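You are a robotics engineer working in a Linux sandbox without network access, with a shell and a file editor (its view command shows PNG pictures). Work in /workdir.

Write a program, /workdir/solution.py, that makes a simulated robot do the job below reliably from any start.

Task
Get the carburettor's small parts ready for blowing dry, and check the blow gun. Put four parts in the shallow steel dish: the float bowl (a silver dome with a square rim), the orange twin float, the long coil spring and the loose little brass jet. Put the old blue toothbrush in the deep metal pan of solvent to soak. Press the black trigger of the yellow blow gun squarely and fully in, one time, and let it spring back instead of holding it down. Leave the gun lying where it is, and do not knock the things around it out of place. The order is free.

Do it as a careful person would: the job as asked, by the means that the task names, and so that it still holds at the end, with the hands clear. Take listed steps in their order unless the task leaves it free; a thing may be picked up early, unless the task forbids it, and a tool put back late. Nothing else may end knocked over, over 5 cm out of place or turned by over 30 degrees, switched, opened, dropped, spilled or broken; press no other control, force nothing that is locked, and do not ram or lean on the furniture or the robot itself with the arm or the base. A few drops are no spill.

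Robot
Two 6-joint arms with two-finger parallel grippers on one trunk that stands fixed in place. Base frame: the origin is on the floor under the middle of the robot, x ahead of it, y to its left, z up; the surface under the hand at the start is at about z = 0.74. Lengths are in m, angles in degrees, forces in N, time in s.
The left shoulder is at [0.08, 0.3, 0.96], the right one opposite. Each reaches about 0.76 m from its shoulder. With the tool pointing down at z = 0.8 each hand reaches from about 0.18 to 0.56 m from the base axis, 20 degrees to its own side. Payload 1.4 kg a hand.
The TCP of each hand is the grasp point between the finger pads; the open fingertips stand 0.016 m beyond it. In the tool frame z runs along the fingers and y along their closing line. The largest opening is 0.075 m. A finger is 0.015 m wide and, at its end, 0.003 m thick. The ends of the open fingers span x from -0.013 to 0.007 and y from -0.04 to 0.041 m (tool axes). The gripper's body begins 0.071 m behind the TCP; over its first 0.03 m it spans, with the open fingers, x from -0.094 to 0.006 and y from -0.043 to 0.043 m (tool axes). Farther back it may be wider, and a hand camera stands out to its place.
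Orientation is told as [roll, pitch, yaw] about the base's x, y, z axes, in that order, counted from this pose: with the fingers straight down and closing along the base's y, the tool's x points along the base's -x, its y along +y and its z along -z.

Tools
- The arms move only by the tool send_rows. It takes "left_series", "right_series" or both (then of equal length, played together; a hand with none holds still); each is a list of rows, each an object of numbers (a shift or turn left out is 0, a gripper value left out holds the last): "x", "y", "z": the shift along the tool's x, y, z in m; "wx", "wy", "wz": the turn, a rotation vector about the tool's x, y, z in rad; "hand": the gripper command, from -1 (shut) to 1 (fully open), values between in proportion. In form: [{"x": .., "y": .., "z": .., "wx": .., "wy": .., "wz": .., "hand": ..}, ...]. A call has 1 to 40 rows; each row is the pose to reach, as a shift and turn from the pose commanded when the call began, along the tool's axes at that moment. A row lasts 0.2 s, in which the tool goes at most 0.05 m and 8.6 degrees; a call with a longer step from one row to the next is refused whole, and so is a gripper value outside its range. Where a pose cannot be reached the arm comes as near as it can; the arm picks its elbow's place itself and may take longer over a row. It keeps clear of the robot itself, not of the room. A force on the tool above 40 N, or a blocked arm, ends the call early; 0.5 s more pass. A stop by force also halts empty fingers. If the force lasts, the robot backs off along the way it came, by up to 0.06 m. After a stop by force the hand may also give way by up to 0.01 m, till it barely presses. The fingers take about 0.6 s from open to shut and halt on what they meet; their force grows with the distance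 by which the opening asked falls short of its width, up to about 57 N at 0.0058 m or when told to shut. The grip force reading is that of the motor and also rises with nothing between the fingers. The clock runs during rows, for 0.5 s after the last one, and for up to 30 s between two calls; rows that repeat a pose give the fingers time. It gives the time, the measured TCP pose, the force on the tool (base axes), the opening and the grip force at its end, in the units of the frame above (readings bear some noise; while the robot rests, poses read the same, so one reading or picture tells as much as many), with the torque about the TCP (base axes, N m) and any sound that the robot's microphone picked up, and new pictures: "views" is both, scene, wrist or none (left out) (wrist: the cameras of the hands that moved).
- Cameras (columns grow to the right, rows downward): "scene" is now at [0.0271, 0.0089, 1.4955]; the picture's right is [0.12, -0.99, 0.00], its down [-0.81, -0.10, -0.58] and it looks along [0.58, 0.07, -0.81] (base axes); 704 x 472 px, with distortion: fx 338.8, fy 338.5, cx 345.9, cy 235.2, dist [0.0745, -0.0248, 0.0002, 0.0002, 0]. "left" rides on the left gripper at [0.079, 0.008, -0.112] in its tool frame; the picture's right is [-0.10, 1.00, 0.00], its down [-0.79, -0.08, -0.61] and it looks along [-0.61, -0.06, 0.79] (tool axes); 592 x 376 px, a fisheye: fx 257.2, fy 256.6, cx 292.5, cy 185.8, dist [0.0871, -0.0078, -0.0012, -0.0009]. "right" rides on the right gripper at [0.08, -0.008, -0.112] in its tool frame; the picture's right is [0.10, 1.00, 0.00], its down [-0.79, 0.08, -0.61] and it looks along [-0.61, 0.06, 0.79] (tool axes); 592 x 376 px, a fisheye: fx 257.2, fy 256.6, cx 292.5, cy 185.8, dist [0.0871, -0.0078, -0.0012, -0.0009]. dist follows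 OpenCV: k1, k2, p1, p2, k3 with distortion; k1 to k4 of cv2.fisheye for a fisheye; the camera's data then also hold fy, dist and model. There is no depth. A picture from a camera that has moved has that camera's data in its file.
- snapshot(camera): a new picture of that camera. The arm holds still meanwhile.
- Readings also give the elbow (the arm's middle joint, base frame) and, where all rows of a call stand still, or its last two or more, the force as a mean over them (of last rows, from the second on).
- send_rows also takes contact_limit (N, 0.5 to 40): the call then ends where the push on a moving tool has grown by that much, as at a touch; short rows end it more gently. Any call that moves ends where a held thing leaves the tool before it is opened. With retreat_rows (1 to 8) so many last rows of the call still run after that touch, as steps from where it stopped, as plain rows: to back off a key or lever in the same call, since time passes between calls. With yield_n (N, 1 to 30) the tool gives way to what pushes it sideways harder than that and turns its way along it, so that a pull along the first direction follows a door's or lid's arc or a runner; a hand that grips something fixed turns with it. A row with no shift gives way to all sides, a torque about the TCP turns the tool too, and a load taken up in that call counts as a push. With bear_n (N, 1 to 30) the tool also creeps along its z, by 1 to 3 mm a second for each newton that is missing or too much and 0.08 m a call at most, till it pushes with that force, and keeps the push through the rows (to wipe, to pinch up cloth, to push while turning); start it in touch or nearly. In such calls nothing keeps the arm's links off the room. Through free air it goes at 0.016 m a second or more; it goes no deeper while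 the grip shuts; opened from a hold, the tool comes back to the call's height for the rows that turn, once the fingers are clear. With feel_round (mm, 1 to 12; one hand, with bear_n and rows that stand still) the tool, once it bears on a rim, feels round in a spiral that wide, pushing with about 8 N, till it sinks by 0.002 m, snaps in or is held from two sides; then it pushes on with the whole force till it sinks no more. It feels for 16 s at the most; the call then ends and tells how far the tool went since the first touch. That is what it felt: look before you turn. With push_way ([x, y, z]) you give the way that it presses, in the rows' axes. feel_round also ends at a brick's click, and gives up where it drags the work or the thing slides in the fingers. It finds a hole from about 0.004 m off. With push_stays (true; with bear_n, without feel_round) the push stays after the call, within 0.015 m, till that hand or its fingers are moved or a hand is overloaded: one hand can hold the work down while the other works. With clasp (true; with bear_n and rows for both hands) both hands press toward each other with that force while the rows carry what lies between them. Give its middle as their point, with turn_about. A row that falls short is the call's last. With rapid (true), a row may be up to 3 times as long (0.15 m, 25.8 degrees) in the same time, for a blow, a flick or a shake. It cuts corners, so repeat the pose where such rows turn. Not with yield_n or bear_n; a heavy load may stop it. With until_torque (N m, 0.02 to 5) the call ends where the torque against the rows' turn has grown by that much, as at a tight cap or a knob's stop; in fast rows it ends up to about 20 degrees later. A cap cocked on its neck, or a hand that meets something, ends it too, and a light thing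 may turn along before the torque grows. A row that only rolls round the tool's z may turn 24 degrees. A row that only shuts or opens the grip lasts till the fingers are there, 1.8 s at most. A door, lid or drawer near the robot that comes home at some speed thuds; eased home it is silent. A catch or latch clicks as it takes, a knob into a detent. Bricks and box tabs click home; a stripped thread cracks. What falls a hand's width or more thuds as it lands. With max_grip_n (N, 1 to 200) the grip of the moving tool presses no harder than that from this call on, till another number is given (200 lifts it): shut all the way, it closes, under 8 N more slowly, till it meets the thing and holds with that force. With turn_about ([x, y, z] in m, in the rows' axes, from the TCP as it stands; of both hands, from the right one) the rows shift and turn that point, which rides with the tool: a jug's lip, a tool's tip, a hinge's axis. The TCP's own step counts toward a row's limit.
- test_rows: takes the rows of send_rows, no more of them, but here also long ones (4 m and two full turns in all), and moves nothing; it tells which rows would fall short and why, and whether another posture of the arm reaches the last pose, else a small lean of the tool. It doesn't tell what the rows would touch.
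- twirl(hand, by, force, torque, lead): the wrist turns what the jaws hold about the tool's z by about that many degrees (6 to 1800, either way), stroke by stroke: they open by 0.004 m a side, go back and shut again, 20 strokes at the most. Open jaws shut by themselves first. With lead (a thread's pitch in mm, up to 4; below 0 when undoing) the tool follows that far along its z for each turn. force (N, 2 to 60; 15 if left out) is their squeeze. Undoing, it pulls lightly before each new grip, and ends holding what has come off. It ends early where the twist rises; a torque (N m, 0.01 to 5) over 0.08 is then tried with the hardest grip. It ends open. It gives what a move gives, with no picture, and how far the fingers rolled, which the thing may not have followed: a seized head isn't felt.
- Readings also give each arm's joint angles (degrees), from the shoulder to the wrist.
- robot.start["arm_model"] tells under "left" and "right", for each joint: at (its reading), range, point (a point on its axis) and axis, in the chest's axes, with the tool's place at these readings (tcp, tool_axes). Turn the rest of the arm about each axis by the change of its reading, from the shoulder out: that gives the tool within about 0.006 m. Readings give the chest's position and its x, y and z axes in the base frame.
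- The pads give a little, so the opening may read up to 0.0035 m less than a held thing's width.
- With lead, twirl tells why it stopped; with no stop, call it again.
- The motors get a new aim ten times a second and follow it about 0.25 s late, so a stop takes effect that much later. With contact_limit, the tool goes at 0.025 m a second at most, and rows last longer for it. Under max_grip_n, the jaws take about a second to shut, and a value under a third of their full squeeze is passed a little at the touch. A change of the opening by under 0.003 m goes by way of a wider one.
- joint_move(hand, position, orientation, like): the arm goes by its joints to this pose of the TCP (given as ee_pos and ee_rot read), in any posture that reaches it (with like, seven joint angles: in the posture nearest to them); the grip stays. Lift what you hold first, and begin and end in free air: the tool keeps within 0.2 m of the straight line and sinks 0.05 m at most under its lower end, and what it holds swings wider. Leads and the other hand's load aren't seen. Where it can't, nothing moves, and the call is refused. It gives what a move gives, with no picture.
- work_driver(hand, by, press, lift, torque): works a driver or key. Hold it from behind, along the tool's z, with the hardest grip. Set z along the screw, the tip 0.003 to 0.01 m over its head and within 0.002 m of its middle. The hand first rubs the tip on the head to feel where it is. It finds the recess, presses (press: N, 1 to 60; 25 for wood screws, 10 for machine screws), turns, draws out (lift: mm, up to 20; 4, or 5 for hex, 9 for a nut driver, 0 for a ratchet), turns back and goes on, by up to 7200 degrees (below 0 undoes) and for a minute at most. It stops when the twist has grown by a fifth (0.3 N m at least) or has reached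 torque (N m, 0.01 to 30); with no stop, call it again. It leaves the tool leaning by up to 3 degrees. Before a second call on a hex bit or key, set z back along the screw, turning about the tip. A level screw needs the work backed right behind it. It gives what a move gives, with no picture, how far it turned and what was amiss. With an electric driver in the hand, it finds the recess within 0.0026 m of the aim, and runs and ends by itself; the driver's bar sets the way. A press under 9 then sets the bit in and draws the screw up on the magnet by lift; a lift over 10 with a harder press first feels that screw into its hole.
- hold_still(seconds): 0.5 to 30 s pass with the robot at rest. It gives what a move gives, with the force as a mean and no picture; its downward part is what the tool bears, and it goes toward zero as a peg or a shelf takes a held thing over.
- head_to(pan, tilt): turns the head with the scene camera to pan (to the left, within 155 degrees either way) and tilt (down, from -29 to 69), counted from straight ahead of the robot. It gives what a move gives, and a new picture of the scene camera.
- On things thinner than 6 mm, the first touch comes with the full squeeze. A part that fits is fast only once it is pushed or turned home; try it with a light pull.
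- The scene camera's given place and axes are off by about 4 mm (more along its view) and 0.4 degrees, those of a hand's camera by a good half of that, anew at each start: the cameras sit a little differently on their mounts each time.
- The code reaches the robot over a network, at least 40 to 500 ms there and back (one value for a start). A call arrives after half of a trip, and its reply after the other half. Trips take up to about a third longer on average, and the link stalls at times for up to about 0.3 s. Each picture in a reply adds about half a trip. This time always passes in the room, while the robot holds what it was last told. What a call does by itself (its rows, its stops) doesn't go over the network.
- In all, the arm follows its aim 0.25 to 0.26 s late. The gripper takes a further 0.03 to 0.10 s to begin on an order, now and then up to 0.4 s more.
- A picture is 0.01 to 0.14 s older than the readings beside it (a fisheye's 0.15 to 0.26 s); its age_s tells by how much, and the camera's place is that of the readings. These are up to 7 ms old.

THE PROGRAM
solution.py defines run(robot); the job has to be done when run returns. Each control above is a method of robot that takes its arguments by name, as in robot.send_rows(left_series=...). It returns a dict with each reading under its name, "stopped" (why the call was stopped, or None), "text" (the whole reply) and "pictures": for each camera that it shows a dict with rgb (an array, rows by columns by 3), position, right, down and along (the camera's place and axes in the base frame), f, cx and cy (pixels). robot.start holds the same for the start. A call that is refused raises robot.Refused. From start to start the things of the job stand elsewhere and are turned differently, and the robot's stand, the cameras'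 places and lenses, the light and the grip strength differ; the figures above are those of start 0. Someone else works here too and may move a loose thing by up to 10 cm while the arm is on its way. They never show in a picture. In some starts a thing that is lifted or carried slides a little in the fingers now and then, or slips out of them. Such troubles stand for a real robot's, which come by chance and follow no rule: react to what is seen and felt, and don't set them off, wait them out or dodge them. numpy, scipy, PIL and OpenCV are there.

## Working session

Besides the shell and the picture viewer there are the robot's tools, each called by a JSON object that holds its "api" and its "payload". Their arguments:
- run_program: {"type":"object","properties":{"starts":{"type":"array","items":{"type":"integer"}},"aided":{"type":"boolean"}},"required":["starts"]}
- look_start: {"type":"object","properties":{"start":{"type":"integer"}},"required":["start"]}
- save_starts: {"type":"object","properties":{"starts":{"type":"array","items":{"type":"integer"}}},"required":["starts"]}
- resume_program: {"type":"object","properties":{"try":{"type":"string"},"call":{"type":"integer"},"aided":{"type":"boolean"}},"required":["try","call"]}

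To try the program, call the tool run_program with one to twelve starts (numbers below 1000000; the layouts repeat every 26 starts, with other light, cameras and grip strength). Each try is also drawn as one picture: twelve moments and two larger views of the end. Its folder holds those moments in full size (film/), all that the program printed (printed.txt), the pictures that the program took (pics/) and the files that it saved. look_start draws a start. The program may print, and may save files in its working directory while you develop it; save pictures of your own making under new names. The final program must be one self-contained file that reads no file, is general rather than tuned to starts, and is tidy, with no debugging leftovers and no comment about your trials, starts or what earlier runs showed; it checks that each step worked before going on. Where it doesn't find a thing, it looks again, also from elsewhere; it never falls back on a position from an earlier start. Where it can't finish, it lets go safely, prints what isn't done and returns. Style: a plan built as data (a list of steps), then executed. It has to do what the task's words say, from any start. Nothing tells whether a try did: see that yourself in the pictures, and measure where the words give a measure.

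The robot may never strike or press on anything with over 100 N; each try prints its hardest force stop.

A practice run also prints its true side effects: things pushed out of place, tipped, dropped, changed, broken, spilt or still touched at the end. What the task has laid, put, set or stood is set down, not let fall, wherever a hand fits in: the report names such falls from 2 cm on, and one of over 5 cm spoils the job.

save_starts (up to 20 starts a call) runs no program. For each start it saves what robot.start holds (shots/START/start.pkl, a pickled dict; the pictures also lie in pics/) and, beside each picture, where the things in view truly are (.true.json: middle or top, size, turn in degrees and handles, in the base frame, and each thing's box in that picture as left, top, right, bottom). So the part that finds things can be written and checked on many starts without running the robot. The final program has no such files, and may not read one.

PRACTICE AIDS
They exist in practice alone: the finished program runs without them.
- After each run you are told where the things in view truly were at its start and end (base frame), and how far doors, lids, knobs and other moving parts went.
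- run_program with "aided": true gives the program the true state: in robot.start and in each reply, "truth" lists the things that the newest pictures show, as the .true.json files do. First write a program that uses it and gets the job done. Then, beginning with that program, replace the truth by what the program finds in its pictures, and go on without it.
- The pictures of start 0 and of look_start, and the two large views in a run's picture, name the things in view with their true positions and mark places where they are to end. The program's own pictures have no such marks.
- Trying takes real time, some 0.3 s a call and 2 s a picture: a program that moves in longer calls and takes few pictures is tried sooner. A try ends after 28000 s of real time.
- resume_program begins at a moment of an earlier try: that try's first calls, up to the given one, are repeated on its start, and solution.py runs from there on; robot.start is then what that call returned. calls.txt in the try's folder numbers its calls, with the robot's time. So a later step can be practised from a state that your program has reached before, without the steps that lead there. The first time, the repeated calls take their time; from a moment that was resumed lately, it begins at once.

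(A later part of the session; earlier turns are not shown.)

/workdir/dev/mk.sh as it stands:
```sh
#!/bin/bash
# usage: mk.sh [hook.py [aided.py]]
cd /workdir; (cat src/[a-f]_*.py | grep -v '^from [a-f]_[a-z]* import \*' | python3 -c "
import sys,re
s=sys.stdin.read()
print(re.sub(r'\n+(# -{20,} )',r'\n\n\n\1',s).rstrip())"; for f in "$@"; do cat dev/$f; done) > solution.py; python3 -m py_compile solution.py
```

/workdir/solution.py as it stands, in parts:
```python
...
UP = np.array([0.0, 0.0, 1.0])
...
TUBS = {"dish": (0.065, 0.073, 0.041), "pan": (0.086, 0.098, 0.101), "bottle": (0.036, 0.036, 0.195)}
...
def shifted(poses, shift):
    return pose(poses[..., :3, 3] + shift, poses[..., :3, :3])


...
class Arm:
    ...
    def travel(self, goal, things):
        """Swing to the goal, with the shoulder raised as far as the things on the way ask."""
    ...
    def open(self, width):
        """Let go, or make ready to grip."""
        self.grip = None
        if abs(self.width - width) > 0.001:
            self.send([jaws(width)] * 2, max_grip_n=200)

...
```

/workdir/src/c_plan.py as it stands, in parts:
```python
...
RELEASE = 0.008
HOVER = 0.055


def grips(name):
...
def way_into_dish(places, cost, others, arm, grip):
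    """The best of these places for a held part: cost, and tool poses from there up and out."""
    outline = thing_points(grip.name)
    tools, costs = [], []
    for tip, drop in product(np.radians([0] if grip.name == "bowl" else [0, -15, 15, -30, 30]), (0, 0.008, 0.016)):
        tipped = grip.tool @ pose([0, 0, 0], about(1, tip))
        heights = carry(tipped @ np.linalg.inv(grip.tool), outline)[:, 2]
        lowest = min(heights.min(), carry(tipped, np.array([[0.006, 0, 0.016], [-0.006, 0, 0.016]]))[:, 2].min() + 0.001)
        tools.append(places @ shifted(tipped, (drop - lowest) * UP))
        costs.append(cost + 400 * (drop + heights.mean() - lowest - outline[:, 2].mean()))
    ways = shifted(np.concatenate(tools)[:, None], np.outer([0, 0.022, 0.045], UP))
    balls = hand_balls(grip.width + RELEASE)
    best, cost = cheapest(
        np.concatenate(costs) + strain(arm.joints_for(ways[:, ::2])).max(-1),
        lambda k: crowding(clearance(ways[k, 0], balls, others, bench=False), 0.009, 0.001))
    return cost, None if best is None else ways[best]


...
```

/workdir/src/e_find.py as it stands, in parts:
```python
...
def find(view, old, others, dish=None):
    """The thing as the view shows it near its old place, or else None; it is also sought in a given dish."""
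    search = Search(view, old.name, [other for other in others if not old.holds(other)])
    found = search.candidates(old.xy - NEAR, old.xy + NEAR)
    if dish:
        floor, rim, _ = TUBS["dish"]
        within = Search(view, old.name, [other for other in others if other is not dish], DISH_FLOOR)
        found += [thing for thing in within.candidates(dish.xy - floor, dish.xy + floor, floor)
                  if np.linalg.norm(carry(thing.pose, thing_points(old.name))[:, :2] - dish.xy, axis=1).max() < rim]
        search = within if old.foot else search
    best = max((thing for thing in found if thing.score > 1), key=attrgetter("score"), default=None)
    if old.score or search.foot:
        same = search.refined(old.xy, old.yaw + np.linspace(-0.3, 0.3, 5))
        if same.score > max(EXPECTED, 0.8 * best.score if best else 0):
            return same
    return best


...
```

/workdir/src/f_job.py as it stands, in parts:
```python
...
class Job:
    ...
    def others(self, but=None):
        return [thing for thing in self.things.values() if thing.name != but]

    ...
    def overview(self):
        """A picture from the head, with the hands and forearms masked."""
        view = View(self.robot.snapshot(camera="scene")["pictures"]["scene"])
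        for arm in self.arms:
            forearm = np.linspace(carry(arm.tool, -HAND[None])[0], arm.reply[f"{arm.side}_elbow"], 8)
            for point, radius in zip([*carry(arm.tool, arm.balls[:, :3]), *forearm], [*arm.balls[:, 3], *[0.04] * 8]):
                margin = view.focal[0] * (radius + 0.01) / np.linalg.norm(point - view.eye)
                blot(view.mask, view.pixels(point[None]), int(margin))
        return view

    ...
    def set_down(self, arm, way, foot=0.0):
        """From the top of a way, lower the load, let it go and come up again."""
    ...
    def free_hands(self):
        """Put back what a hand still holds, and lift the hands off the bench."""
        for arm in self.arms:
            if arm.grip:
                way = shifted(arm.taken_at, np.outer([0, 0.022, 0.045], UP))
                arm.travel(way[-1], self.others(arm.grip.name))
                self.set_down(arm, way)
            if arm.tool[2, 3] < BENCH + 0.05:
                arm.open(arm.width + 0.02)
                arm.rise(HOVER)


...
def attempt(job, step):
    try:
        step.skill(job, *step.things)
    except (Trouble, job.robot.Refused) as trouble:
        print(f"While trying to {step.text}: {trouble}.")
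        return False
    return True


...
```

```bash
cd /workdir; python3 - <<'E'
p='src/e_find.py'; s=open(p).read()
s=s.replace("""            return same
    return best""","""            # A glimpse of a rim is enough to confirm a vessel's place, but not to correct it.
            return old if old.name in TUBS and same.score < 1 else same
    return best""")
open(p,'w').write(s)
p='src/f_job.py'; s=open(p).read()
s=s.replace("view.focal[0] * (radius + 0.01) / np","view.focal[0] * max(radius, 0.006) / np")
s=s.replace("""            if arm.grip:
                way = shifted(arm.taken_at, np.outer([0, 0.022, 0.045], UP))
                arm.travel(way[-1], self.others(arm.grip.name))
                self.set_down(arm, way)
""","""            if arm.grip:
                way = shifted(arm.taken_at, WAY_UP)
                arm.travel(way[-1], self.others(arm.grip.name))
                with suppress(Trouble):
                    self.set_down(arm, way)
""")
s=s.replace("except (Trouble, job.robot.Refused) as","except (Trouble, job.robot.Refused, ValueError, cv2.error) as")
open(p,'w').write(s)
p='src/c_plan.py'; s=open(p).read()
s=s.replace("np.outer([0, 0.022, 0.045], UP)","WAY_UP").replace("HOVER = 0.055\n","HOVER = 0.055\nWAY_UP = np.outer([0, 0.022, 0.045], UP)\n")
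open(p,'w').write(s)
E
grep -n WAY_UP src/*.py; dev/mk.sh hook.py; cp solution.py tmp/sol_013.py
```

```text
src/c_plan.py:148:WAY_UP = np.outer([0, 0.022, 0.045], UP)
src/c_plan.py:216:    ways = shifted(np.concatenate(tools)[:, None], WAY_UP)
src/c_plan.py:285:    return cost, None if best is None else shifted(places[best] @ grip.tool, WAY_UP)
src/f_job.py:222:                way = shifted(arm.taken_at, WAY_UP)
```

{"api": "run_program", "payload": {"starts": [119,120,121,122,123,124,125,126,127,128,129,2]}}

```text
start 119: the program ran to its end; ended at 388 s after 130 calls; force stops 0; side effects: main jet was let fall 2 cm into its place; picture: runs/013_start119/film.png
truly, at the start (base frame, m): float bowl middle [0.37, -0.18, 0.76], turned -90.0 degrees; steel parts dish middle [0.4, -0.03, 0.761], turned -90.0 degrees; twin float middle [0.53, -0.146, 0.749], turned -90.0 degrees; slide spring middle [0.29, -0.11, 0.748], turned 0.0 degrees; main jet middle [0.296, 0.08, 0.743], turned -90.0 degrees; old toothbrush middle [0.55, 0.25, 0.748], turned 0.0 degrees; wash pan middle [0.6, 0.03, 0.791], turned -90.0 degrees; blow gun trigger middle [0.364, 0.188, 0.75], turned to -0.0 degrees (shut 0.0, open 18.0); pebble middle [0.462, -0.203, 0.742], turned -40.0 degrees; sweet wrapper middle [0.483, -0.191, 0.74], its own corners [[0.461, -0.194, 0.74], [0.499, -0.205, 0.74], [0.505, -0.188, 0.74], [0.466, -0.176, 0.74]], 100% lying open; fallen leaf middle [0.205, -0.108, 0.742], turned -125.0 degrees; blow gun middle [0.35, 0.169, 0.75], turned -91.0 degrees; fallen leaf middle [0.27, -0.02, 0.742], turned 153.0 degrees
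truly, at the end (base frame, m): float bowl middle [0.388, -0.024, 0.774], turned -155.0 degrees; steel parts dish middle [0.402, -0.04, 0.761], turned -89.0 degrees; twin float middle [0.388, -0.075, 0.763], turned -108.0 degrees; slide spring middle [0.443, -0.041, 0.762], turned 90.0 degrees; main jet middle [0.422, -0.053, 0.757], turned -150.0 degrees; old toothbrush middle [0.595, 0.038, 0.79], turned -121.0 degrees; wash pan middle [0.6, 0.03, 0.791], turned -90.0 degrees; blow gun trigger middle [0.366, 0.192, 0.75], turned to -0.0 degrees (shut 0.0, open 18.0); vice jaw middle [0.16, 0.58, 0.81], slid to 0.0 (shut 0.0, open 0.08); blow gun middle [0.351, 0.172, 0.75], turned -91.0 degrees; fallen leaf middle [0.205, -0.108, 0.742], turned -125.0 degrees; pebble middle [0.462, -0.203, 0.742], turned -40.0 degrees; sweet wrapper middle [0.483, -0.191, 0.74], its own corners [[0.461, -0.194, 0.74], [0.499, -0.205, 0.74], [0.505, -0.188, 0.74], [0.466, -0.176, 0.74]], 100% lying open
truly, parts that move: blow gun trigger turns from 0 (shut) to 18 (open) degrees: -0 at the start, -0 to -0 on the way, -0 at the end; vice jaw slides from 0 (shut) to 80 (open) mm: 0 at the start, 0 to 0 on the way, 0 at the end; vice screw bar turns from 0 (shut) to 200 (open) degrees: 0 at the start, 0 to 0 on the way, 0 at the end
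All done.

start 120: the program ran to its end; ended at 412 s after 154 calls; force stops 0; side effects: none; picture: runs/013_start120/film.png
truly, at the start (base frame, m): float bowl middle [0.477, -0.278, 0.76], turned 118.0 degrees; steel parts dish middle [0.5, -0.08, 0.761], turned -90.0 degrees; twin float middle [0.697, -0.187, 0.749], turned 77.0 degrees; slide spring middle [0.393, -0.24, 0.748], turned -63.0 degrees; main jet middle [0.396, 0.03, 0.743], turned -90.0 degrees; old toothbrush middle [0.711, 0.182, 0.748], turned 156.0 degrees; wash pan middle [0.75, -0.012, 0.791], turned -20.0 degrees; blow gun trigger middle [0.464, 0.138, 0.75], turned to -0.0 degrees (shut 0.0, open 18.0); vice jaw middle [0.26, 0.53, 0.81], slid to 0.0 (shut 0.0, open 0.08); blow gun middle [0.45, 0.119, 0.75], turned -91.0 degrees; vice screw bar middle [0.185, 0.53, 0.786], turned to 0.0 degrees (shut 0.0, open 200.0); fallen leaf middle [0.305, -0.158, 0.742], turned -125.0 degrees
truly, at the end (base frame, m): float bowl middle [0.491, -0.061, 0.774], turned -149.0 degrees; steel parts dish middle [0.5, -0.08, 0.761], turned -90.0 degrees; twin float middle [0.52, -0.115, 0.763], turned 55.0 degrees; slide spring middle [0.473, -0.111, 0.762], turned -45.0 degrees; main jet middle [0.547, -0.081, 0.757], turned -26.0 degrees; old toothbrush middle [0.746, -0.012, 0.786], turned 1.0 degrees; wash pan middle [0.75, -0.012, 0.791], turned -20.0 degrees; blow gun trigger middle [0.465, 0.141, 0.75], turned to -0.0 degrees (shut 0.0, open 18.0); vice jaw middle [0.26, 0.53, 0.81], slid to 0.0 (shut 0.0, open 0.08); vice screw bar middle [0.185, 0.53, 0.786], turned to 0.0 degrees (shut 0.0, open 200.0); fallen leaf middle [0.305, -0.158, 0.742], turned -125.0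 degrees; blow gun middle [0.45, 0.122, 0.75], turned -92.0 degrees
truly, parts that move: blow gun trigger turns from 0 (shut) to 18 (open) degrees: -0 at the start, -0 to -0 on the way, -0 at the end; vice jaw slides from 0 (shut) to 80 (open) mm: 0 at the start, 0 to 0 on the way, 0 at the end; vice screw bar turns from 0 (shut) to 200 (open) degrees: 0 at the start, 0 to 0 on the way, 0 at the end
All done.

start 121: the program ran to its end; ended at 442 s after 157 calls; force stops 0; side effects: none; picture: runs/013_start121/film.png
truly, at the start (base frame, m): float bowl middle [0.302, -0.229, 0.76], turned -119.0 degrees; steel parts dish middle [0.4, -0.08, 0.761], turned -90.0 degrees; twin float middle [0.585, -0.161, 0.749], turned -44.0 degrees; slide spring middle [0.207, -0.231, 0.748], turned 10.0 degrees; main jet middle [0.296, 0.03, 0.743], turned -90.0 degrees; old toothbrush middle [0.513, 0.234, 0.748], turned 174.0 degrees; wash pan middle [0.629, 0.01, 0.791], turned 24.0 degrees; blow gun trigger middle [0.364, 0.138, 0.75], turned to -0.0 degrees (shut 0.0, open 18.0); fallen leaf middle [0.205, -0.158, 0.742], turned -125.0 degrees; fallen leaf middle [0.27, -0.07, 0.742], turned 153.0 degrees; blow gun middle [0.35, 0.119, 0.75], turned -91.0 degrees; vice jaw middle [0.16, 0.53, 0.81], slid to 0.0 (shut 0.0, open 0.08); sweet wrapper middle [0.483, -0.241, 0.74], its own corners [[0.461, -0.244, 0.74], [0.499, -0.255, 0.74], [0.505, -0.238, 0.74], [0.466, -0.226, 0.74]], 100% lying open; vice screw bar middle [0.085, 0.53, 0.786], turned to 0.0 degrees (shut 0.0, open 200.0)
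truly, at the end (base frame, m): float bowl middle [0.422, -0.087, 0.774], turned 148.0 degrees; steel parts dish middle [0.4, -0.079, 0.761], turned -90.0 degrees; twin float middle [0.373, -0.06, 0.763], turned -29.0 degrees; slide spring middle [0.385, -0.113, 0.762], turned -30.0 degrees; main jet middle [0.4, -0.034, 0.757], turned 137.0 degrees; old toothbrush middle [0.632, 0.01, 0.788], turned 179.0 degrees; wash pan middle [0.629, 0.01, 0.791], turned 25.0 degrees; blow gun trigger middle [0.364, 0.141, 0.75], turned to -0.0 degrees (shut 0.0, open 18.0); vice jaw middle [0.16, 0.53, 0.81], slid to 0.0 (shut 0.0, open 0.08); fallen leaf middle [0.205, -0.158, 0.742], turned -125.0 degrees; blow gun middle [0.349, 0.122, 0.75], turned -93.0 degrees; pebble middle [0.462, -0.253, 0.742], turned -40.0 degrees; sweet wrapper middle [0.483, -0.241, 0.74], its own corners [[0.461, -0.244, 0.74], [0.499, -0.255, 0.74], [0.505, -0.238, 0.74], [0.466, -0.226, 0.74]], 100% lying open; fallen leaf middle [0.27, -0.07, 0.742], turned 153.0 degrees
truly, parts that move: blow gun trigger turns from 0 (shut) to 18 (open) degrees: -0 at the start, -0 to -0 on the way, -0 at the end; vice jaw slides from 0 (shut) to 80 (open) mm: 0 at the start, 0 to 0 on the way, 0 at the end; vice screw bar turns from 0 (shut) to 200 (open) degrees: 0 at the start, 0 to 0 on the way, 0 at the end
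While trying to put the twin float in the dish: the float is not in the fingers.
While trying to put the jet in the dish: the jet sits oddly in the fingers.
All done.

start 122: the program ran to its end; ended at 406 s after 147 calls; force stops 0; side effects: none; picture: runs/013_start122/film.png
truly, at the start (base frame, m): float bowl middle [0.301, -0.264, 0.76], turned 86.0 degrees; steel parts dish middle [0.4, -0.03, 0.761], turned -90.0 degrees; twin float middle [0.612, -0.196, 0.749], turned 77.0 degrees; slide spring middle [0.219, -0.156, 0.748], turned 169.0 degrees; main jet middle [0.296, 0.08, 0.743], turned -90.0 degrees; old toothbrush middle [0.584, 0.265, 0.748], turned 32.0 degrees; wash pan middle [0.717, 0.043, 0.791], turned 57.0 degrees; blow gun trigger middle [0.364, 0.188, 0.75], turned to -0.0 degrees (shut 0.0, open 18.0); blow gun middle [0.35, 0.169, 0.75], turned -91.0 degrees; vice jaw middle [0.16, 0.58, 0.81], slid to 0.0 (shut 0.0, open 0.08); vice screw bar middle [0.085, 0.58, 0.786], turned to 0.0 degrees (shut 0.0, open 200.0); fallen leaf middle [0.27, -0.02, 0.742], turned 153.0 degrees
truly, at the end (base frame, m): float bowl middle [0.421, -0.041, 0.774], turned 60.0 degrees; steel parts dish middle [0.4, -0.03, 0.761], turned -90.0 degrees; twin float middle [0.393, 0.0, 0.763], turned 130.0 degrees; slide spring middle [0.367, -0.043, 0.762], turned -60.0 degrees; main jet middle [0.434, 0.003, 0.757], turned 64.0 degrees; old toothbrush middle [0.716, 0.039, 0.79], turned 36.0 degrees; wash pan middle [0.717, 0.043, 0.791], turned 57.0 degrees; blow gun trigger middle [0.365, 0.192, 0.75], turned to -0.0 degrees (shut 0.0, open 18.0); vice jaw middle [0.16, 0.58, 0.81], slid to 0.0 (shut 0.0, open 0.08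); blow gun middle [0.35, 0.173, 0.75], turned -93.0 degrees; fallen leaf middle [0.205, -0.108, 0.742], turned -125.0 degrees; pebble middle [0.462, -0.203, 0.742], turned -40.0 degrees; sweet wrapper middle [0.483, -0.191, 0.74], its own corners [[0.461, -0.194, 0.74], [0.499, -0.205, 0.74], [0.504, -0.188, 0.74], [0.466, -0.176, 0.74]], 100% lying open
truly, parts that move: blow gun trigger turns from 0 (shut) to 18 (open) degrees: -0 at the start, -0 to -0 on the way, -0 at the end; vice jaw slides from 0 (shut) to 80 (open) mm: 0 at the start, 0 to 0 on the way, 0 at the end; vice screw bar turns from 0 (shut) to 200 (open) degrees: 0 at the start, 0 to 0 on the way, 0 at the end
While trying to put the jet in the dish: the jet sits oddly in the fingers.
All done.

start 123: the program ran to its end; ended at 429 s after 150 calls; force stops 0; side effects: none; picture: runs/013_start123/film.png
truly, at the start (base frame, m): float bowl middle [0.351, -0.273, 0.76], turned 116.0 degrees; steel parts dish middle [0.45, -0.08, 0.761], turned -90.0 degrees; twin float middle [0.672, -0.294, 0.749], turned 152.0 degrees; slide spring middle [0.308, -0.185, 0.748], turned -154.0 degrees; main jet middle [0.346, 0.03, 0.743], turned -90.0 degrees; old toothbrush middle [0.629, 0.26, 0.748], turned 180.0 degrees; wash pan middle [0.716, 0.019, 0.791], turned -101.0 degrees; blow gun trigger middle [0.414, 0.138, 0.75], turned to -0.0 degrees (shut 0.0, open 18.0); blow gun middle [0.4, 0.119, 0.75], turned -91.0 degrees; vice jaw middle [0.21, 0.53, 0.81], slid to 0.0 (shut 0.0, open 0.08); vice screw bar middle [0.135, 0.53, 0.786], turned to 0.0 degrees (shut 0.0, open 200.0); fallen leaf middle [0.255, -0.158, 0.742], turned -125.0 degrees
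truly, at the end (base frame, m): float bowl middle [0.439, -0.064, 0.774], turned -149.0 degrees; steel parts dish middle [0.45, -0.08, 0.761], turned -90.0 degrees; twin float middle [0.486, -0.098, 0.763], turned 117.0 degrees; slide spring middle [0.422, -0.109, 0.762], turned 139.0 degrees; main jet middle [0.463, -0.117, 0.757], turned 36.0 degrees; old toothbrush middle [0.715, 0.022, 0.791], turned -87.0 degrees; wash pan middle [0.716, 0.019, 0.791], turned -101.0 degrees; blow gun trigger middle [0.415, 0.139, 0.75], turned to -0.0 degrees (shut 0.0, open 18.0); vice jaw middle [0.21, 0.53, 0.81], slid to 0.0 (shut 0.0, open 0.08); fallen leaf middle [0.255, -0.158, 0.742], turned -125.0 degrees; blow gun middle [0.401, 0.119, 0.75], turned -90.0 degrees; sweet wrapper middle [0.533, -0.241, 0.74], its own corners [[0.511, -0.244, 0.74], [0.549, -0.255, 0.74], [0.555, -0.238, 0.74], [0.516, -0.226, 0.74]], 100% lying open
truly, parts that move: blow gun trigger turns from 0 (shut) to 18 (open) degrees: -0 at the start, -0 to -0 on the way, -0 at the end; vice jaw slides from 0 (shut) to 80 (open) mm: 0 at the start, 0 to 0 on the way, 0 at the end; vice screw bar turns from 0 (shut) to 200 (open) degrees: 0 at the start, 0 to 0 on the way, 0 at the end
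All done.

start 124: the program ran to its end; ended at 337 s after 122 calls; force stops 0; side effects: main jet was dropped, not set down; main jet was let fall 6 cm into its place; picture: runs/013_start124/film.png
truly, at the start (base frame, m): float bowl middle [0.378, -0.224, 0.76], turned -135.0 degrees; steel parts dish middle [0.45, -0.08, 0.761], turned -90.0 degrees; twin float middle [0.621, -0.257, 0.749], turned -22.0 degrees; slide spring middle [0.272, -0.217, 0.748], turned -92.0 degrees; main jet middle [0.346, 0.03, 0.743], turned -90.0 degrees; old toothbrush middle [0.601, 0.18, 0.748], turned 143.0 degrees; wash pan middle [0.639, -0.041, 0.791], turned 1.0 degrees; blow gun trigger middle [0.414, 0.138, 0.75], turned to -0.0 degrees (shut 0.0, open 18.0); fallen leaf middle [0.255, -0.158, 0.742], turned -125.0 degrees; fallen leaf middle [0.32, -0.07, 0.742], turned 153.0 degrees; blow gun middle [0.4, 0.119, 0.75], turned -91.0 degrees; vice jaw middle [0.21, 0.53, 0.81], slid to 0.0 (shut 0.0, open 0.08); vice screw bar middle [0.135, 0.53, 0.786], turned to 0.0 degrees (shut 0.0, open 200.0); sweet wrapper middle [0.533, -0.241, 0.74], its own corners [[0.511, -0.244, 0.74], [0.549, -0.255, 0.74], [0.554, -0.238, 0.74], [0.516, -0.226, 0.74]], 100% lying open
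truly, at the end (base frame, m): float bowl middle [0.446, -0.061, 0.774], turned -59.0 degrees; steel parts dish middle [0.45, -0.08, 0.761], turned -90.0 degrees; twin float middle [0.466, -0.106, 0.763], turned -60.0 degrees; slide spring middle [0.423, -0.11, 0.762], turned 134.0 degrees; main jet middle [0.492, -0.049, 0.757], turned -151.0 degrees; old toothbrush middle [0.645, -0.042, 0.79], turned 123.0 degrees; wash pan middle [0.639, -0.041, 0.791], turned 1.0 degrees; blow gun trigger middle [0.414, 0.14, 0.75], turned to -0.0 degrees (shut 0.0, open 18.0); vice jaw middle [0.21, 0.53, 0.81], slid to 0.0 (shut 0.0, open 0.08); fallen leaf middle [0.255, -0.158, 0.742], turned -125.0 degrees; blow gun middle [0.4, 0.121, 0.75], turned -92.0 degrees; sweet wrapper middle [0.533, -0.241, 0.74], its own corners [[0.511, -0.244, 0.74], [0.549, -0.255, 0.74], [0.554, -0.238, 0.74], [0.516, -0.226, 0.74]], 100% lying open; fallen leaf middle [0.32, -0.07, 0.742], turned 153.0 degrees
truly, parts that move: blow gun trigger turns from 0 (shut) to 18 (open) degrees: -0 at the start, -0 to -0 on the way, -0 at the end; vice jaw slides from 0 (shut) to 80 (open) mm: 0 at the start, 0 to 0 on the way, 0 at the end; vice screw bar turns from 0 (shut) to 200 (open) degrees: 0 at the start, 0 to 0 on the way, 0 at the end
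While trying to put the jet in the dish: the jet is not in the fingers.
All done.

start 125: the program ran to its end; ended at 401 s after 134 calls; force stops 0; side effects: none; picture: runs/013_start125/film.png
truly, at the start (base frame, m): float bowl middle [0.37, -0.18, 0.76], turned -90.0 degrees; steel parts dish middle [0.4, -0.03, 0.761], turned -90.0 degrees; twin float middle [0.53, -0.147, 0.749], turned -90.0 degrees; slide spring middle [0.29, -0.11, 0.748], turned 0.0 degrees; main jet middle [0.296, 0.08, 0.743], turned -90.0 degrees; old toothbrush middle [0.55, 0.25, 0.748], turned 0.0 degrees; wash pan middle [0.6, 0.03, 0.791], turned -90.0 degrees; blow gun trigger middle [0.364, 0.188, 0.75], turned to -0.0 degrees (shut 0.0, open 18.0); fallen leaf middle [0.205, -0.108, 0.742], turned -125.0 degrees; fallen leaf middle [0.27, -0.02, 0.742], turned 153.0 degrees; blow gun middle [0.35, 0.169, 0.75], turned -91.0 degrees; sweet wrapper middle [0.483, -0.191, 0.74], its own corners [[0.461, -0.194, 0.74], [0.499, -0.205, 0.74], [0.504, -0.188, 0.74], [0.466, -0.176, 0.74]], 100% lying open
truly, at the end (base frame, m): float bowl middle [0.401, -0.01, 0.774], turned 28.0 degrees; steel parts dish middle [0.398, -0.03, 0.761], turned -89.0 degrees; twin float middle [0.432, -0.05, 0.763], turned 121.0 degrees; slide spring middle [0.384, -0.064, 0.762], turned 151.0 degrees; main jet middle [0.355, -0.023, 0.757], turned -150.0 degrees; old toothbrush middle [0.601, 0.033, 0.789], turned -120.0 degrees; wash pan middle [0.6, 0.03, 0.791], turned -90.0 degrees; blow gun trigger middle [0.364, 0.192, 0.75], turned to -0.0 degrees (shut 0.0, open 18.0); vice jaw middle [0.16, 0.58, 0.81], slid to 0.0 (shut 0.0, open 0.08); blow gun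 middle [0.349, 0.173, 0.75], turned -93.0 degrees; fallen leaf middle [0.205, -0.108, 0.742], turned -125.0 degrees; pebble middle [0.462, -0.203, 0.742], turned -40.0 degrees; sweet wrapper middle [0.483, -0.191, 0.74], its own corners [[0.461, -0.194, 0.74], [0.499, -0.205, 0.74], [0.504, -0.188, 0.74], [0.466, -0.176, 0.74]], 100% lying open
truly, parts that move: blow gun trigger turns from 0 (shut) to 18 (open) degrees: -0 at the start, -0 to -0 on the way, -0 at the end; vice jaw slides from 0 (shut) to 80 (open) mm: 0 at the start, 0 to 0 on the way, 0 at the end; vice screw bar turns from 0 (shut) to 200 (open) degrees: 0 at the start, 0 to 0 on the way, 0 at the end
All done.

start 126: the program ran to its end; ended at 333 s after 123 calls; force stops 0; side effects: none; picture: runs/013_start126/film.png
truly, at the start (base frame, m): float bowl middle [0.42, -0.23, 0.76], turned -90.0 degrees; steel parts dish middle [0.45, -0.08, 0.761], turned -90.0 degrees; twin float middle [0.58, -0.197, 0.749], turned -90.0 degrees; slide spring middle [0.34, -0.16, 0.748], turned 0.0 degrees; main jet middle [0.346, 0.03, 0.743], turned -90.0 degrees; old toothbrush middle [0.6, 0.2, 0.748], turned 0.0 degrees; wash pan middle [0.65, -0.02, 0.791], turned -90.0 degrees; blow gun trigger middle [0.414, 0.138, 0.75], turned to -0.0 degrees (shut 0.0, open 18.0); blow gun middle [0.4, 0.119, 0.75], turned -91.0 degrees; vice jaw middle [0.21, 0.53, 0.81], slid to 0.0 (shut 0.0, open 0.08); vice screw bar middle [0.135, 0.53, 0.786], turned to 0.0 degrees (shut 0.0, open 200.0); fallen leaf middle [0.255, -0.158, 0.742], turned -125.0 degrees
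truly, at the end (base frame, m): float bowl middle [0.438, -0.057, 0.774], turned -151.0 degrees; steel parts dish middle [0.45, -0.08, 0.761], turned -90.0 degrees; twin float middle [0.483, -0.097, 0.763], turned 147.0 degrees; slide spring middle [0.427, -0.113, 0.762], turned -30.0 degrees; main jet middle [0.481, -0.047, 0.757], turned 29.0 degrees; old toothbrush middle [0.646, -0.018, 0.788], turned 15.0 degrees; wash pan middle [0.65, -0.02, 0.791], turned -90.0 degrees; blow gun trigger middle [0.414, 0.139, 0.75], turned to -0.0 degrees (shut 0.0, open 18.0); vice jaw middle [0.21, 0.53, 0.81], slid to 0.0 (shut 0.0, open 0.08); vice screw bar middle [0.135, 0.53, 0.786], turned to 0.0 degrees (shut 0.0, open 200.0); fallen leaf middle [0.255, -0.158, 0.742], turned -125.0 degrees; blow gun middle [0.4, 0.12, 0.75], turned -92.0 degrees; pebble middle [0.512, -0.253, 0.742], turned -40.0 degrees; sweet wrapper middle [0.533, -0.241, 0.74], its own corners [[0.511, -0.244, 0.74], [0.549, -0.255, 0.74], [0.554, -0.238, 0.74], [0.516, -0.226, 0.74]], 100% lying open
truly, parts that move: blow gun trigger turns from 0 (shut) to 18 (open) degrees: -0 at the start, -0 to -0 on the way, -0 at the end; vice jaw slides from 0 (shut) to 80 (open) mm: 0 at the start, 0 to 0 on the way, 0 at the end; vice screw bar turns from 0 (shut) to 200 (open) degrees: 0 at the start, 0 to 0 on the way, 0 at the end
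All done.

start 127: the program ran to its end; ended at 443 s after 165 calls; force stops 0; side effects: sweet wrapper was pushed out of place; picture: runs/013_start127/film.png
truly, at the start (base frame, m): float bowl middle [0.444, -0.227, 0.76], turned -131.0 degrees; steel parts dish middle [0.45, -0.08, 0.761], turned -90.0 degrees; twin float middle [0.58, -0.259, 0.749], turned -95.0 degrees; slide spring middle [0.341, -0.197, 0.748], turned 91.0 degrees; main jet middle [0.346, 0.03, 0.743], turned -90.0 degrees; old toothbrush middle [0.702, 0.207, 0.748], turned -150.0 degrees; wash pan middle [0.746, -0.068, 0.791], turned -77.0 degrees; blow gun trigger middle [0.414, 0.138, 0.75], turned to -0.0 degrees (shut 0.0, open 18.0); blow gun middle [0.4, 0.119, 0.75], turned -91.0 degrees; vice jaw middle [0.21, 0.53, 0.81], slid to 0.0 (shut 0.0, open 0.08); vice screw bar middle [0.135, 0.53, 0.786], turned to 0.0 degrees (shut 0.0, open 200.0); fallen leaf middle [0.255, -0.158, 0.742], turned -125.0 degrees
truly, at the end (base frame, m): float bowl middle [0.468, -0.092, 0.774], turned 149.0 degrees; steel parts dish middle [0.45, -0.08, 0.761], turned -90.0 degrees; twin float middle [0.431, -0.045, 0.763], turned -29.0 degrees; slide spring middle [0.416, -0.098, 0.762], turned 120.0 degrees; main jet middle [0.476, -0.043, 0.757], turned -118.0 degrees; old toothbrush middle [0.742, -0.073, 0.789], turned -3.0 degrees; wash pan middle [0.746, -0.068, 0.791], turned -77.0 degrees; blow gun trigger middle [0.415, 0.141, 0.75], turned to -0.0 degrees (shut 0.0, open 18.0); vice jaw middle [0.21, 0.53, 0.81], slid to 0.0 (shut 0.0, open 0.08); fallen leaf middle [0.255, -0.158, 0.742], turned -125.0 degrees; blow gun middle [0.4, 0.122, 0.75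], turned -92.0 degrees; pebble middle [0.512, -0.253, 0.742], turned -40.0 degrees
truly, parts that move: blow gun trigger turns from 0 (shut) to 18 (open) degrees: -0 at the start, -0 to -0 on the way, -0 at the end; vice jaw slides from 0 (shut) to 80 (open) mm: 0 at the start, 0 to 0 on the way, 0 at the end; vice screw bar turns from 0 (shut) to 200 (open) degrees: 0 at the start, 0 to 0 on the way, 0 at the end
All done.

start 128: the program ran to its end; ended at 474 s after 177 calls; force stops 1, the hardest at 40 N; side effects: none; picture: runs/013_start128/film.png
truly, at the start (base frame, m): float bowl middle [0.32, -0.23, 0.76], turned -90.0 degrees; steel parts dish middle [0.35, -0.08, 0.761], turned -90.0 degrees; twin float middle [0.48, -0.196, 0.749], turned -90.0 degrees; slide spring middle [0.24, -0.16, 0.748], turned 0.0 degrees; main jet middle [0.246, 0.03, 0.743], turned -90.0 degrees; old toothbrush middle [0.5, 0.2, 0.748], turned 0.0 degrees; wash pan middle [0.55, -0.02, 0.791], turned -90.0 degrees; blow gun trigger middle [0.314, 0.138, 0.75], turned to -0.0 degrees (shut 0.0, open 18.0); fallen leaf middle [0.22, -0.07, 0.742], turned 153.0 degrees; fallen leaf middle [0.155, -0.158, 0.742], turned -125.0 degrees; blow gun middle [0.3, 0.119, 0.75], turned -91.0 degrees; sweet wrapper middle [0.433, -0.241, 0.74], its own corners [[0.411, -0.244, 0.74], [0.449, -0.255, 0.74], [0.455, -0.238, 0.74], [0.416, -0.226, 0.74]], 100% lying open; vice jaw middle [0.11, 0.53, 0.81], slid to 0.0 (shut 0.0, open 0.08); vice screw bar middle [0.035, 0.53, 0.786], turned to 0.0 degrees (shut 0.0, open 200.0)
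truly, at the end (base frame, m): float bowl middle [0.362, -0.098, 0.774], turned 120.0 degrees; steel parts dish middle [0.35, -0.08, 0.761], turned -90.0 degrees; twin float middle [0.32, -0.054, 0.763], turned -61.0 degrees; slide spring middle [0.374, -0.046, 0.762], turned 149.0 degrees; main jet middle [0.312, -0.1, 0.757], turned 29.0 degrees; old toothbrush middle [0.547, -0.022, 0.791], turned 50.0 degrees; wash pan middle [0.55, -0.02, 0.791], turned -90.0 degrees; blow gun trigger middle [0.315, 0.141, 0.75], turned to -0.0 degrees (shut 0.0, open 18.0); vice jaw middle [0.11, 0.53, 0.81], slid to 0.0 (shut 0.0, open 0.08); vice screw bar middle [0.035, 0.53, 0.786], turned to 0.0 degrees (shut 0.0, open 200.0); pebble middle [0.412, -0.253, 0.742], turned -40.0 degrees; blow gun middle [0.3, 0.122, 0.75], turned -91.0 degrees; sweet wrapper middle [0.433, -0.241, 0.74], its own corners [[0.411, -0.244, 0.74], [0.449, -0.255, 0.74], [0.455, -0.238, 0.74], [0.416, -0.226, 0.74]], 100% lying open; fallen leaf middle [0.155, -0.158, 0.742], turned -125.0 degrees; fallen leaf middle [0.22, -0.07, 0.742], turned 153.0 degrees
truly, parts that move: blow gun trigger turns from 0 (shut) to 18 (open) degrees: -0 at the start, -0 to -0 on the way, -0 at the end; vice jaw slides from 0 (shut) to 80 (open) mm: 0 at the start, 0 to 0 on the way, 0 at the end; vice screw bar turns from 0 (shut) to 200 (open) degrees: 0 at the start, 0 to 0 on the way, 0 at the end
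While trying to put the float bowl in the dish: the bowl sits oddly in the fingers.
While trying to put the twin float in the dish: the right arm was stopped: stopped in row 1 (right hand): the force on the tool passed its limit at 40 N (the readings are from after the stop); the commanded pose is now the measured one.
All done.

start 129: the program ran to its end; ended at 350 s after 126 calls; force stops 0; side effects: none; picture: runs/013_start129/film.png
truly, at the start (base frame, m): float bowl middle [0.327, -0.222, 0.76], turned -110.0 degrees; steel parts dish middle [0.4, -0.08, 0.761], turned -90.0 degrees; twin float middle [0.479, -0.32, 0.749], turned -133.0 degrees; slide spring middle [0.26, -0.137, 0.748], turned 51.0 degrees; main jet middle [0.296, 0.03, 0.743], turned -90.0 degrees; old toothbrush middle [0.508, 0.173, 0.748], turned 142.0 degrees; wash pan middle [0.658, -0.011, 0.791], turned 86.0 degrees; blow gun trigger middle [0.364, 0.138, 0.75], turned to -0.0 degrees (shut 0.0, open 18.0); fallen leaf middle [0.27, -0.07, 0.742], turned 153.0 degrees; fallen leaf middle [0.205, -0.158, 0.742], turned -125.0 degrees; blow gun middle [0.35, 0.119, 0.75], turned -91.0 degrees; vice jaw middle [0.16, 0.53, 0.81], slid to 0.0 (shut 0.0, open 0.08); sweet wrapper middle [0.483, -0.241, 0.74], its own corners [[0.461, -0.244, 0.74], [0.499, -0.255, 0.74], [0.504, -0.238, 0.74], [0.466, -0.226, 0.74]], 100% lying open; vice screw bar middle [0.085, 0.53, 0.786], turned to 0.0 degrees (shut 0.0, open 200.0)
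truly, at the end (base frame, m): float bowl middle [0.422, -0.09, 0.774], turned -118.0 degrees; steel parts dish middle [0.4, -0.08, 0.761], turned -90.0 degrees; twin float middle [0.381, -0.051, 0.763], turned -45.0 degrees; slide spring middle [0.371, -0.103, 0.762], turned 120.0 degrees; main jet middle [0.428, -0.04, 0.757], turned 65.0 degrees; old toothbrush middle [0.662, -0.012, 0.79], turned -166.0 degrees; wash pan middle [0.658, -0.011, 0.791], turned 86.0 degrees; blow gun trigger middle [0.365, 0.141, 0.75], turned to -0.0 degrees (shut 0.0, open 18.0); vice jaw middle [0.16, 0.53, 0.81], slid to 0.0 (shut 0.0, open 0.08); fallen leaf middle [0.205, -0.158, 0.742], turned -125.0 degrees; blow gun middle [0.351, 0.122, 0.75], turned -92.0 degrees; sweet wrapper middle [0.483, -0.241, 0.74], its own corners [[0.461, -0.244, 0.74], [0.499, -0.255, 0.74], [0.504, -0.238, 0.74], [0.466, -0.226, 0.74]], 100% lying open; fallen leaf middle [0.27, -0.07, 0.742], turned 153.0 degrees
truly, parts that move: blow gun trigger turns from 0 (shut) to 18 (open) degrees: -0 at the start, -0 to -0 on the way, -0 at the end; vice jaw slides from 0 (shut) to 80 (open) mm: 0 at the start, 0 to 0 on the way, 0 at the end; vice screw bar turns from 0 (shut) to 200 (open) degrees: 0 at the start, 0 to 0 on the way, 0 at the end
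All done.

start 2: the program ran to its end; ended at 582 s after 210 calls; force stops 0; side effects: none; picture: runs/013_start2/film.png
truly, at the start (base frame, m): float bowl middle [0.22, -0.173, 0.76], turned 138.0 degrees; steel parts dish middle [0.35, 0.02, 0.761], turned -90.0 degrees; twin float middle [0.51, -0.225, 0.749], turned -32.0 degrees; slide spring middle [0.224, -0.073, 0.748], turned -14.0 degrees; main jet middle [0.246, 0.13, 0.743], turned -90.0 degrees; old toothbrush middle [0.406, 0.27, 0.748], turned 98.0 degrees; wash pan middle [0.59, 0.149, 0.791], turned -3.0 degrees; blow gun trigger middle [0.314, 0.238, 0.75], turned to -0.0 degrees (shut 0.0, open 18.0); pebble middle [0.412, -0.153, 0.742], turned -40.0 degrees; sweet wrapper middle [0.433, -0.141, 0.74], its own corners [[0.411, -0.144, 0.74], [0.449, -0.155, 0.74], [0.455, -0.138, 0.74], [0.416, -0.126, 0.74]], 100% lying open; fallen leaf middle [0.22, 0.03, 0.742], turned 153.0 degrees; blow gun middle [0.3, 0.219, 0.75], turned -91.0 degrees
truly, at the end (base frame, m): float bowl middle [0.37, 0.009, 0.774], turned 60.0 degrees; steel parts dish middle [0.35, 0.02, 0.761], turned -90.0 degrees; twin float middle [0.341, 0.053, 0.763], turned 104.0 degrees; slide spring middle [0.321, 0.004, 0.762], turned 104.0 degrees; main jet middle [0.388, 0.051, 0.757], turned 64.0 degrees; old toothbrush middle [0.592, 0.152, 0.788], turned -131.0 degrees; wash pan middle [0.59, 0.149, 0.791], turned -2.0 degrees; blow gun trigger middle [0.315, 0.241, 0.75], turned to -0.0 degrees (shut 0.0, open 18.0); vice jaw middle [0.11, 0.63, 0.81], slid to 0.0 (shut 0.0, open 0.08); blow gun middle [0.3, 0.221, 0.75], turned -92.0 degrees; vice screw bar middle [0.035, 0.63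, 0.786], turned to 0.0 degrees (shut 0.0, open 200.0); pebble middle [0.412, -0.153, 0.742], turned -40.0 degrees; sweet wrapper middle [0.433, -0.141, 0.74], its own corners [[0.411, -0.144, 0.74], [0.449, -0.155, 0.74], [0.455, -0.138, 0.74], [0.416, -0.126, 0.74]], 100% lying open
truly, parts that move: blow gun trigger turns from 0 (shut) to 18 (open) degrees: -0 at the start, -0 to -0 on the way, -0 at the end; vice jaw slides from 0 (shut) to 80 (open) mm: 0 at the start, 0 to 0 on the way, 0 at the end; vice screw bar turns from 0 (shut) to 200 (open) degrees: 0 at the start, 0 to 0 on the way, 0 at the end
While trying to put the toothbrush in the solvent: the brush is not in the fingers.
While trying to put the float bowl in the dish: the bowl sits oddly in the fingers.
While trying to put the float bowl in the dish: the bowl is not in the fingers.
While trying to put the float bowl in the dish: the bowl is not in the fingers.
While trying to put the jet in the dish: the jet sits oddly in the fingers.
All done.
```

```bash
cd /workdir; python3 dev/sm.py 013; sed -n '/STEP put the jet/,$p' runs/013_start124/trace.txt | cut -c1-220
```

```text
119 #sur #tri g0l click@21 #too g0l #bow g0r L16:bowl(s1.47,21mm) #twi g1r L17:float(s1.0,1mm) L18:float(s0.93,0mm) #spr g2l L24:spring(s0.78,1mm) #jet g3r F19@123 L28:jet(s1.61,18mm) #cle <All done.>
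120 #sur L4:NO-spring L5:NO-spring L6:spring(s1.61,110mm) #tri g0l click@24 #too ginfN g8l g4l #bow g0r #twi g6r #spr g3r L29:spring(s0.65,22mm) #jet g1r #cle <All done.>
121 #sur #tri g0l click@18 #too g2l #bow g0r L12:bowl(s1.48,58mm) g0r #twi g4r <the float is not in the fingers.> g6r #spr g5r #jet g5r <the jet sits oddly in the fingers.> g4l #cle <All done.>
122 #sur #tri g0l click@21 #too g3l #bow g0r #twi g3r L19:dish(s1.01,6mm) #spr g5r #jet g4r <the jet sits oddly in the fingers.> g4r #cle <All done.>
123 #sur #tri g0l click@21 #too ginfN g5l g8l #bow g0r #twi g2r #spr g4r L28:spring(s0.82,19mm) #jet g2r L32:jet(s0.82,22mm) #cle <All done.>
124 #sur #tri g0l click@21 #too g3l L10:unmatched #bow g0r #twi g1r #spr g6r L24:spring(s0.95,5mm) #jet g3r <the jet is not in the fingers.> #cle <All done.>
125 #sur #tri g0l click@21 #too g0l #bow g0r #twi g1r #spr g3l L24:spring(s0.93,1mm) #jet g4l #cle <All done.>
126 #sur #tri g0l click@18 #too g3l #bow g0r #twi g2r #spr g2r L23:spring(s1.0,4mm) #jet g3r #cle <All done.>
127 #sur L5:NO-jet L6:NO-jet L7:NO-jet L8:jet(s1.77,108mm) L9:NO-spring L10:NO-spring L11:spring(s1.88,79mm) #tri g0l click@38 #too ginfN g9l g5l #bow g0r #twi g2r #spr g4r L34:spring(s0.68,33mm) #jet g2r #cle <All done.>
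128 #sur #tri g0l click@21 #too g0l #bow g0r L13:bowl(s1.46,65mm) g1r <the bowl sits oddly in the fingers.> g1r #twi g1r L21:float(s0.66,15mm) L22:float(s0.62,2mm) L23:float(s0.57,1mm) F15@91 <the right arm was stopped: stopped in row 1 (right hand): the force on the tool passed its limit at 40 N (the readings are from after the stop); the commanded pose is now the measured one.> L24:NO-float L25:NO-float L26:NO-float L28:float(s1.0,8mm) L29:float(s0.91,1mm) #spr g5l L36:spring(s0.73,7mm) #jet g6r #cle <All done.>
129 #sur #tri g0l click@18 #too g3l L9:unmatched #bow g0r #twi g1r #spr g3l #jet g4r L27:jet(s1.02,1mm) #cle <All done.>
2 #sur #tri g0l click@21 #too g1l <the brush is not in the fingers.> g2l #bow g1r <the bowl sits oddly in the fingers.> <the bowl is not in the fingers.> g1r <the bowl is not in the fingers.> L25:bowl(s2.02,16mm) g0r #twi g0r #spr g4r #jet g5r <the jet sits oddly in the fingers.> g4r #cle <All done.>
STEP put the jet in the dish
GRIP jet 3.3 right x-11 a-0+0 l20
GRIP jet 3.3 right x-11 a-0+0 l20
  107 t303.4 r n11 [0.3317, 0.0315, 0.8124] F[-1.2, -3.0, 1.4] w0.0751 0.1  right joints allow a turn about the tool's z of: [70.0, -170.0]
      err [-2.1  3.1  3.8]
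  look 25 True [ 0.3 -2.9 -2.1] [-0.4  0.1 -0. ]
FIND jet [0.346 0.03 ] -0 f0.0 s1.60 [-0. -0.]
  109 t306.6 r n2 [0.3312, 0.0307, 0.8104] F[-1.9, -3.0, -0.2] w0.0259 0.1  right joints allow a turn about the tool's z of: [70.0, -170.0]
  110 t308.3 r n5 [0.3347, 0.028, 0.7758] F[0.3, -0.6, 2.0] w0.0259 0.1  right joints allow a turn about the tool's z of: [60.0, -170.0]
      err [ 1.6 -3.6 -4.8]
  look 26 True [-0.9  0.9 -0.1] [ 0.1 -0.   0.3]
FIND jet [0.35 0.03] -1 f0.0 s1.37 [ 4. -0.]
  112 t311.5 r n3 [0.3377, 0.0315, 0.7744] F[-1.6, -1.9, 0.4] w0.0259 0.1  right joints allow a turn about the tool's z of: [60.0, -170.0]
      err [-0.4  0.6  0.7]
  113 t313.0 r n4 [0.3384, 0.0284, 0.7608] F[-0.1, 0.8, 1.3] w0.0259 0.0  right joints allow a turn about the tool's z of: [60.0, -170.0]
      err [ 0.3 -2.6 -0.9]
  114 t314.3 r n3 [0.336, 0.0297, 0.7582] F[-1.2, -2.6, 3.7] w0.0259 0.0  right joints allow a turn about the tool's z of: [60.0, -170.0]
      err [-2.1 -1.3  2.5]
  115 t316.6 r n3 [0.3401, 0.0357, 0.7583] F[0.1, -0.7, 1.9] w0.0067 18.3  right joints allow a turn about the tool's z of: [60.0, -170.0]
  116 t318.5 r n6 [0.3378, 0.0376, 0.798] F[0.0, 0.2, -2.5] w0.0067 18.5  right joints allow a turn about the tool's z of: [60.0, -170.0]
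      err [-2.2  2.1 -0.3]
  117 t323.8 r n26 [0.4875, -0.0695, 0.83] F[1.2, -0.6, -0.5] w0.0 36.5 stopped in row 22 (right hand): the held thing left the tool; the commanded pose is now the measured one right joints allow a turn about the tool's 
PRINT While trying to put the jet in the dish: the jet is not in the fingers.
  118 t327.3 r n14 [0.4548, -0.0564, 0.8568] F[-1.3, -1.2, 0.4] w0.0 36.2  right joints allow a turn about the tool's z of: [100.0, -140.0]
      err [0.3 2.5 3. ]
  119 t328.8 r n2 [0.4547, -0.0565, 0.8564] F[-5.0, -2.9, 0.1] w0.0751 0.0  right joints allow a turn about the tool's z of: [100.0, -140.0]
  look 27 True [0.9 0.  1.4] [ 0.2 -0.1 -0.3]
FIND jet [ 0.493 -0.048] 119 f0.014 s1.79 [-2. 10.]
END True cpu 13
STEP take the hands clear
  121 t336.7 r n24 [0.2291, -0.4217, 1.0029] F[1.8, -0.9, 0.0] w0.0751 0.0  right joints allow a turn about the tool's z of: [130.0, -120.0]
      err [-2.7  3.1  1.7]
END True cpu 0
PRINT All done.
```

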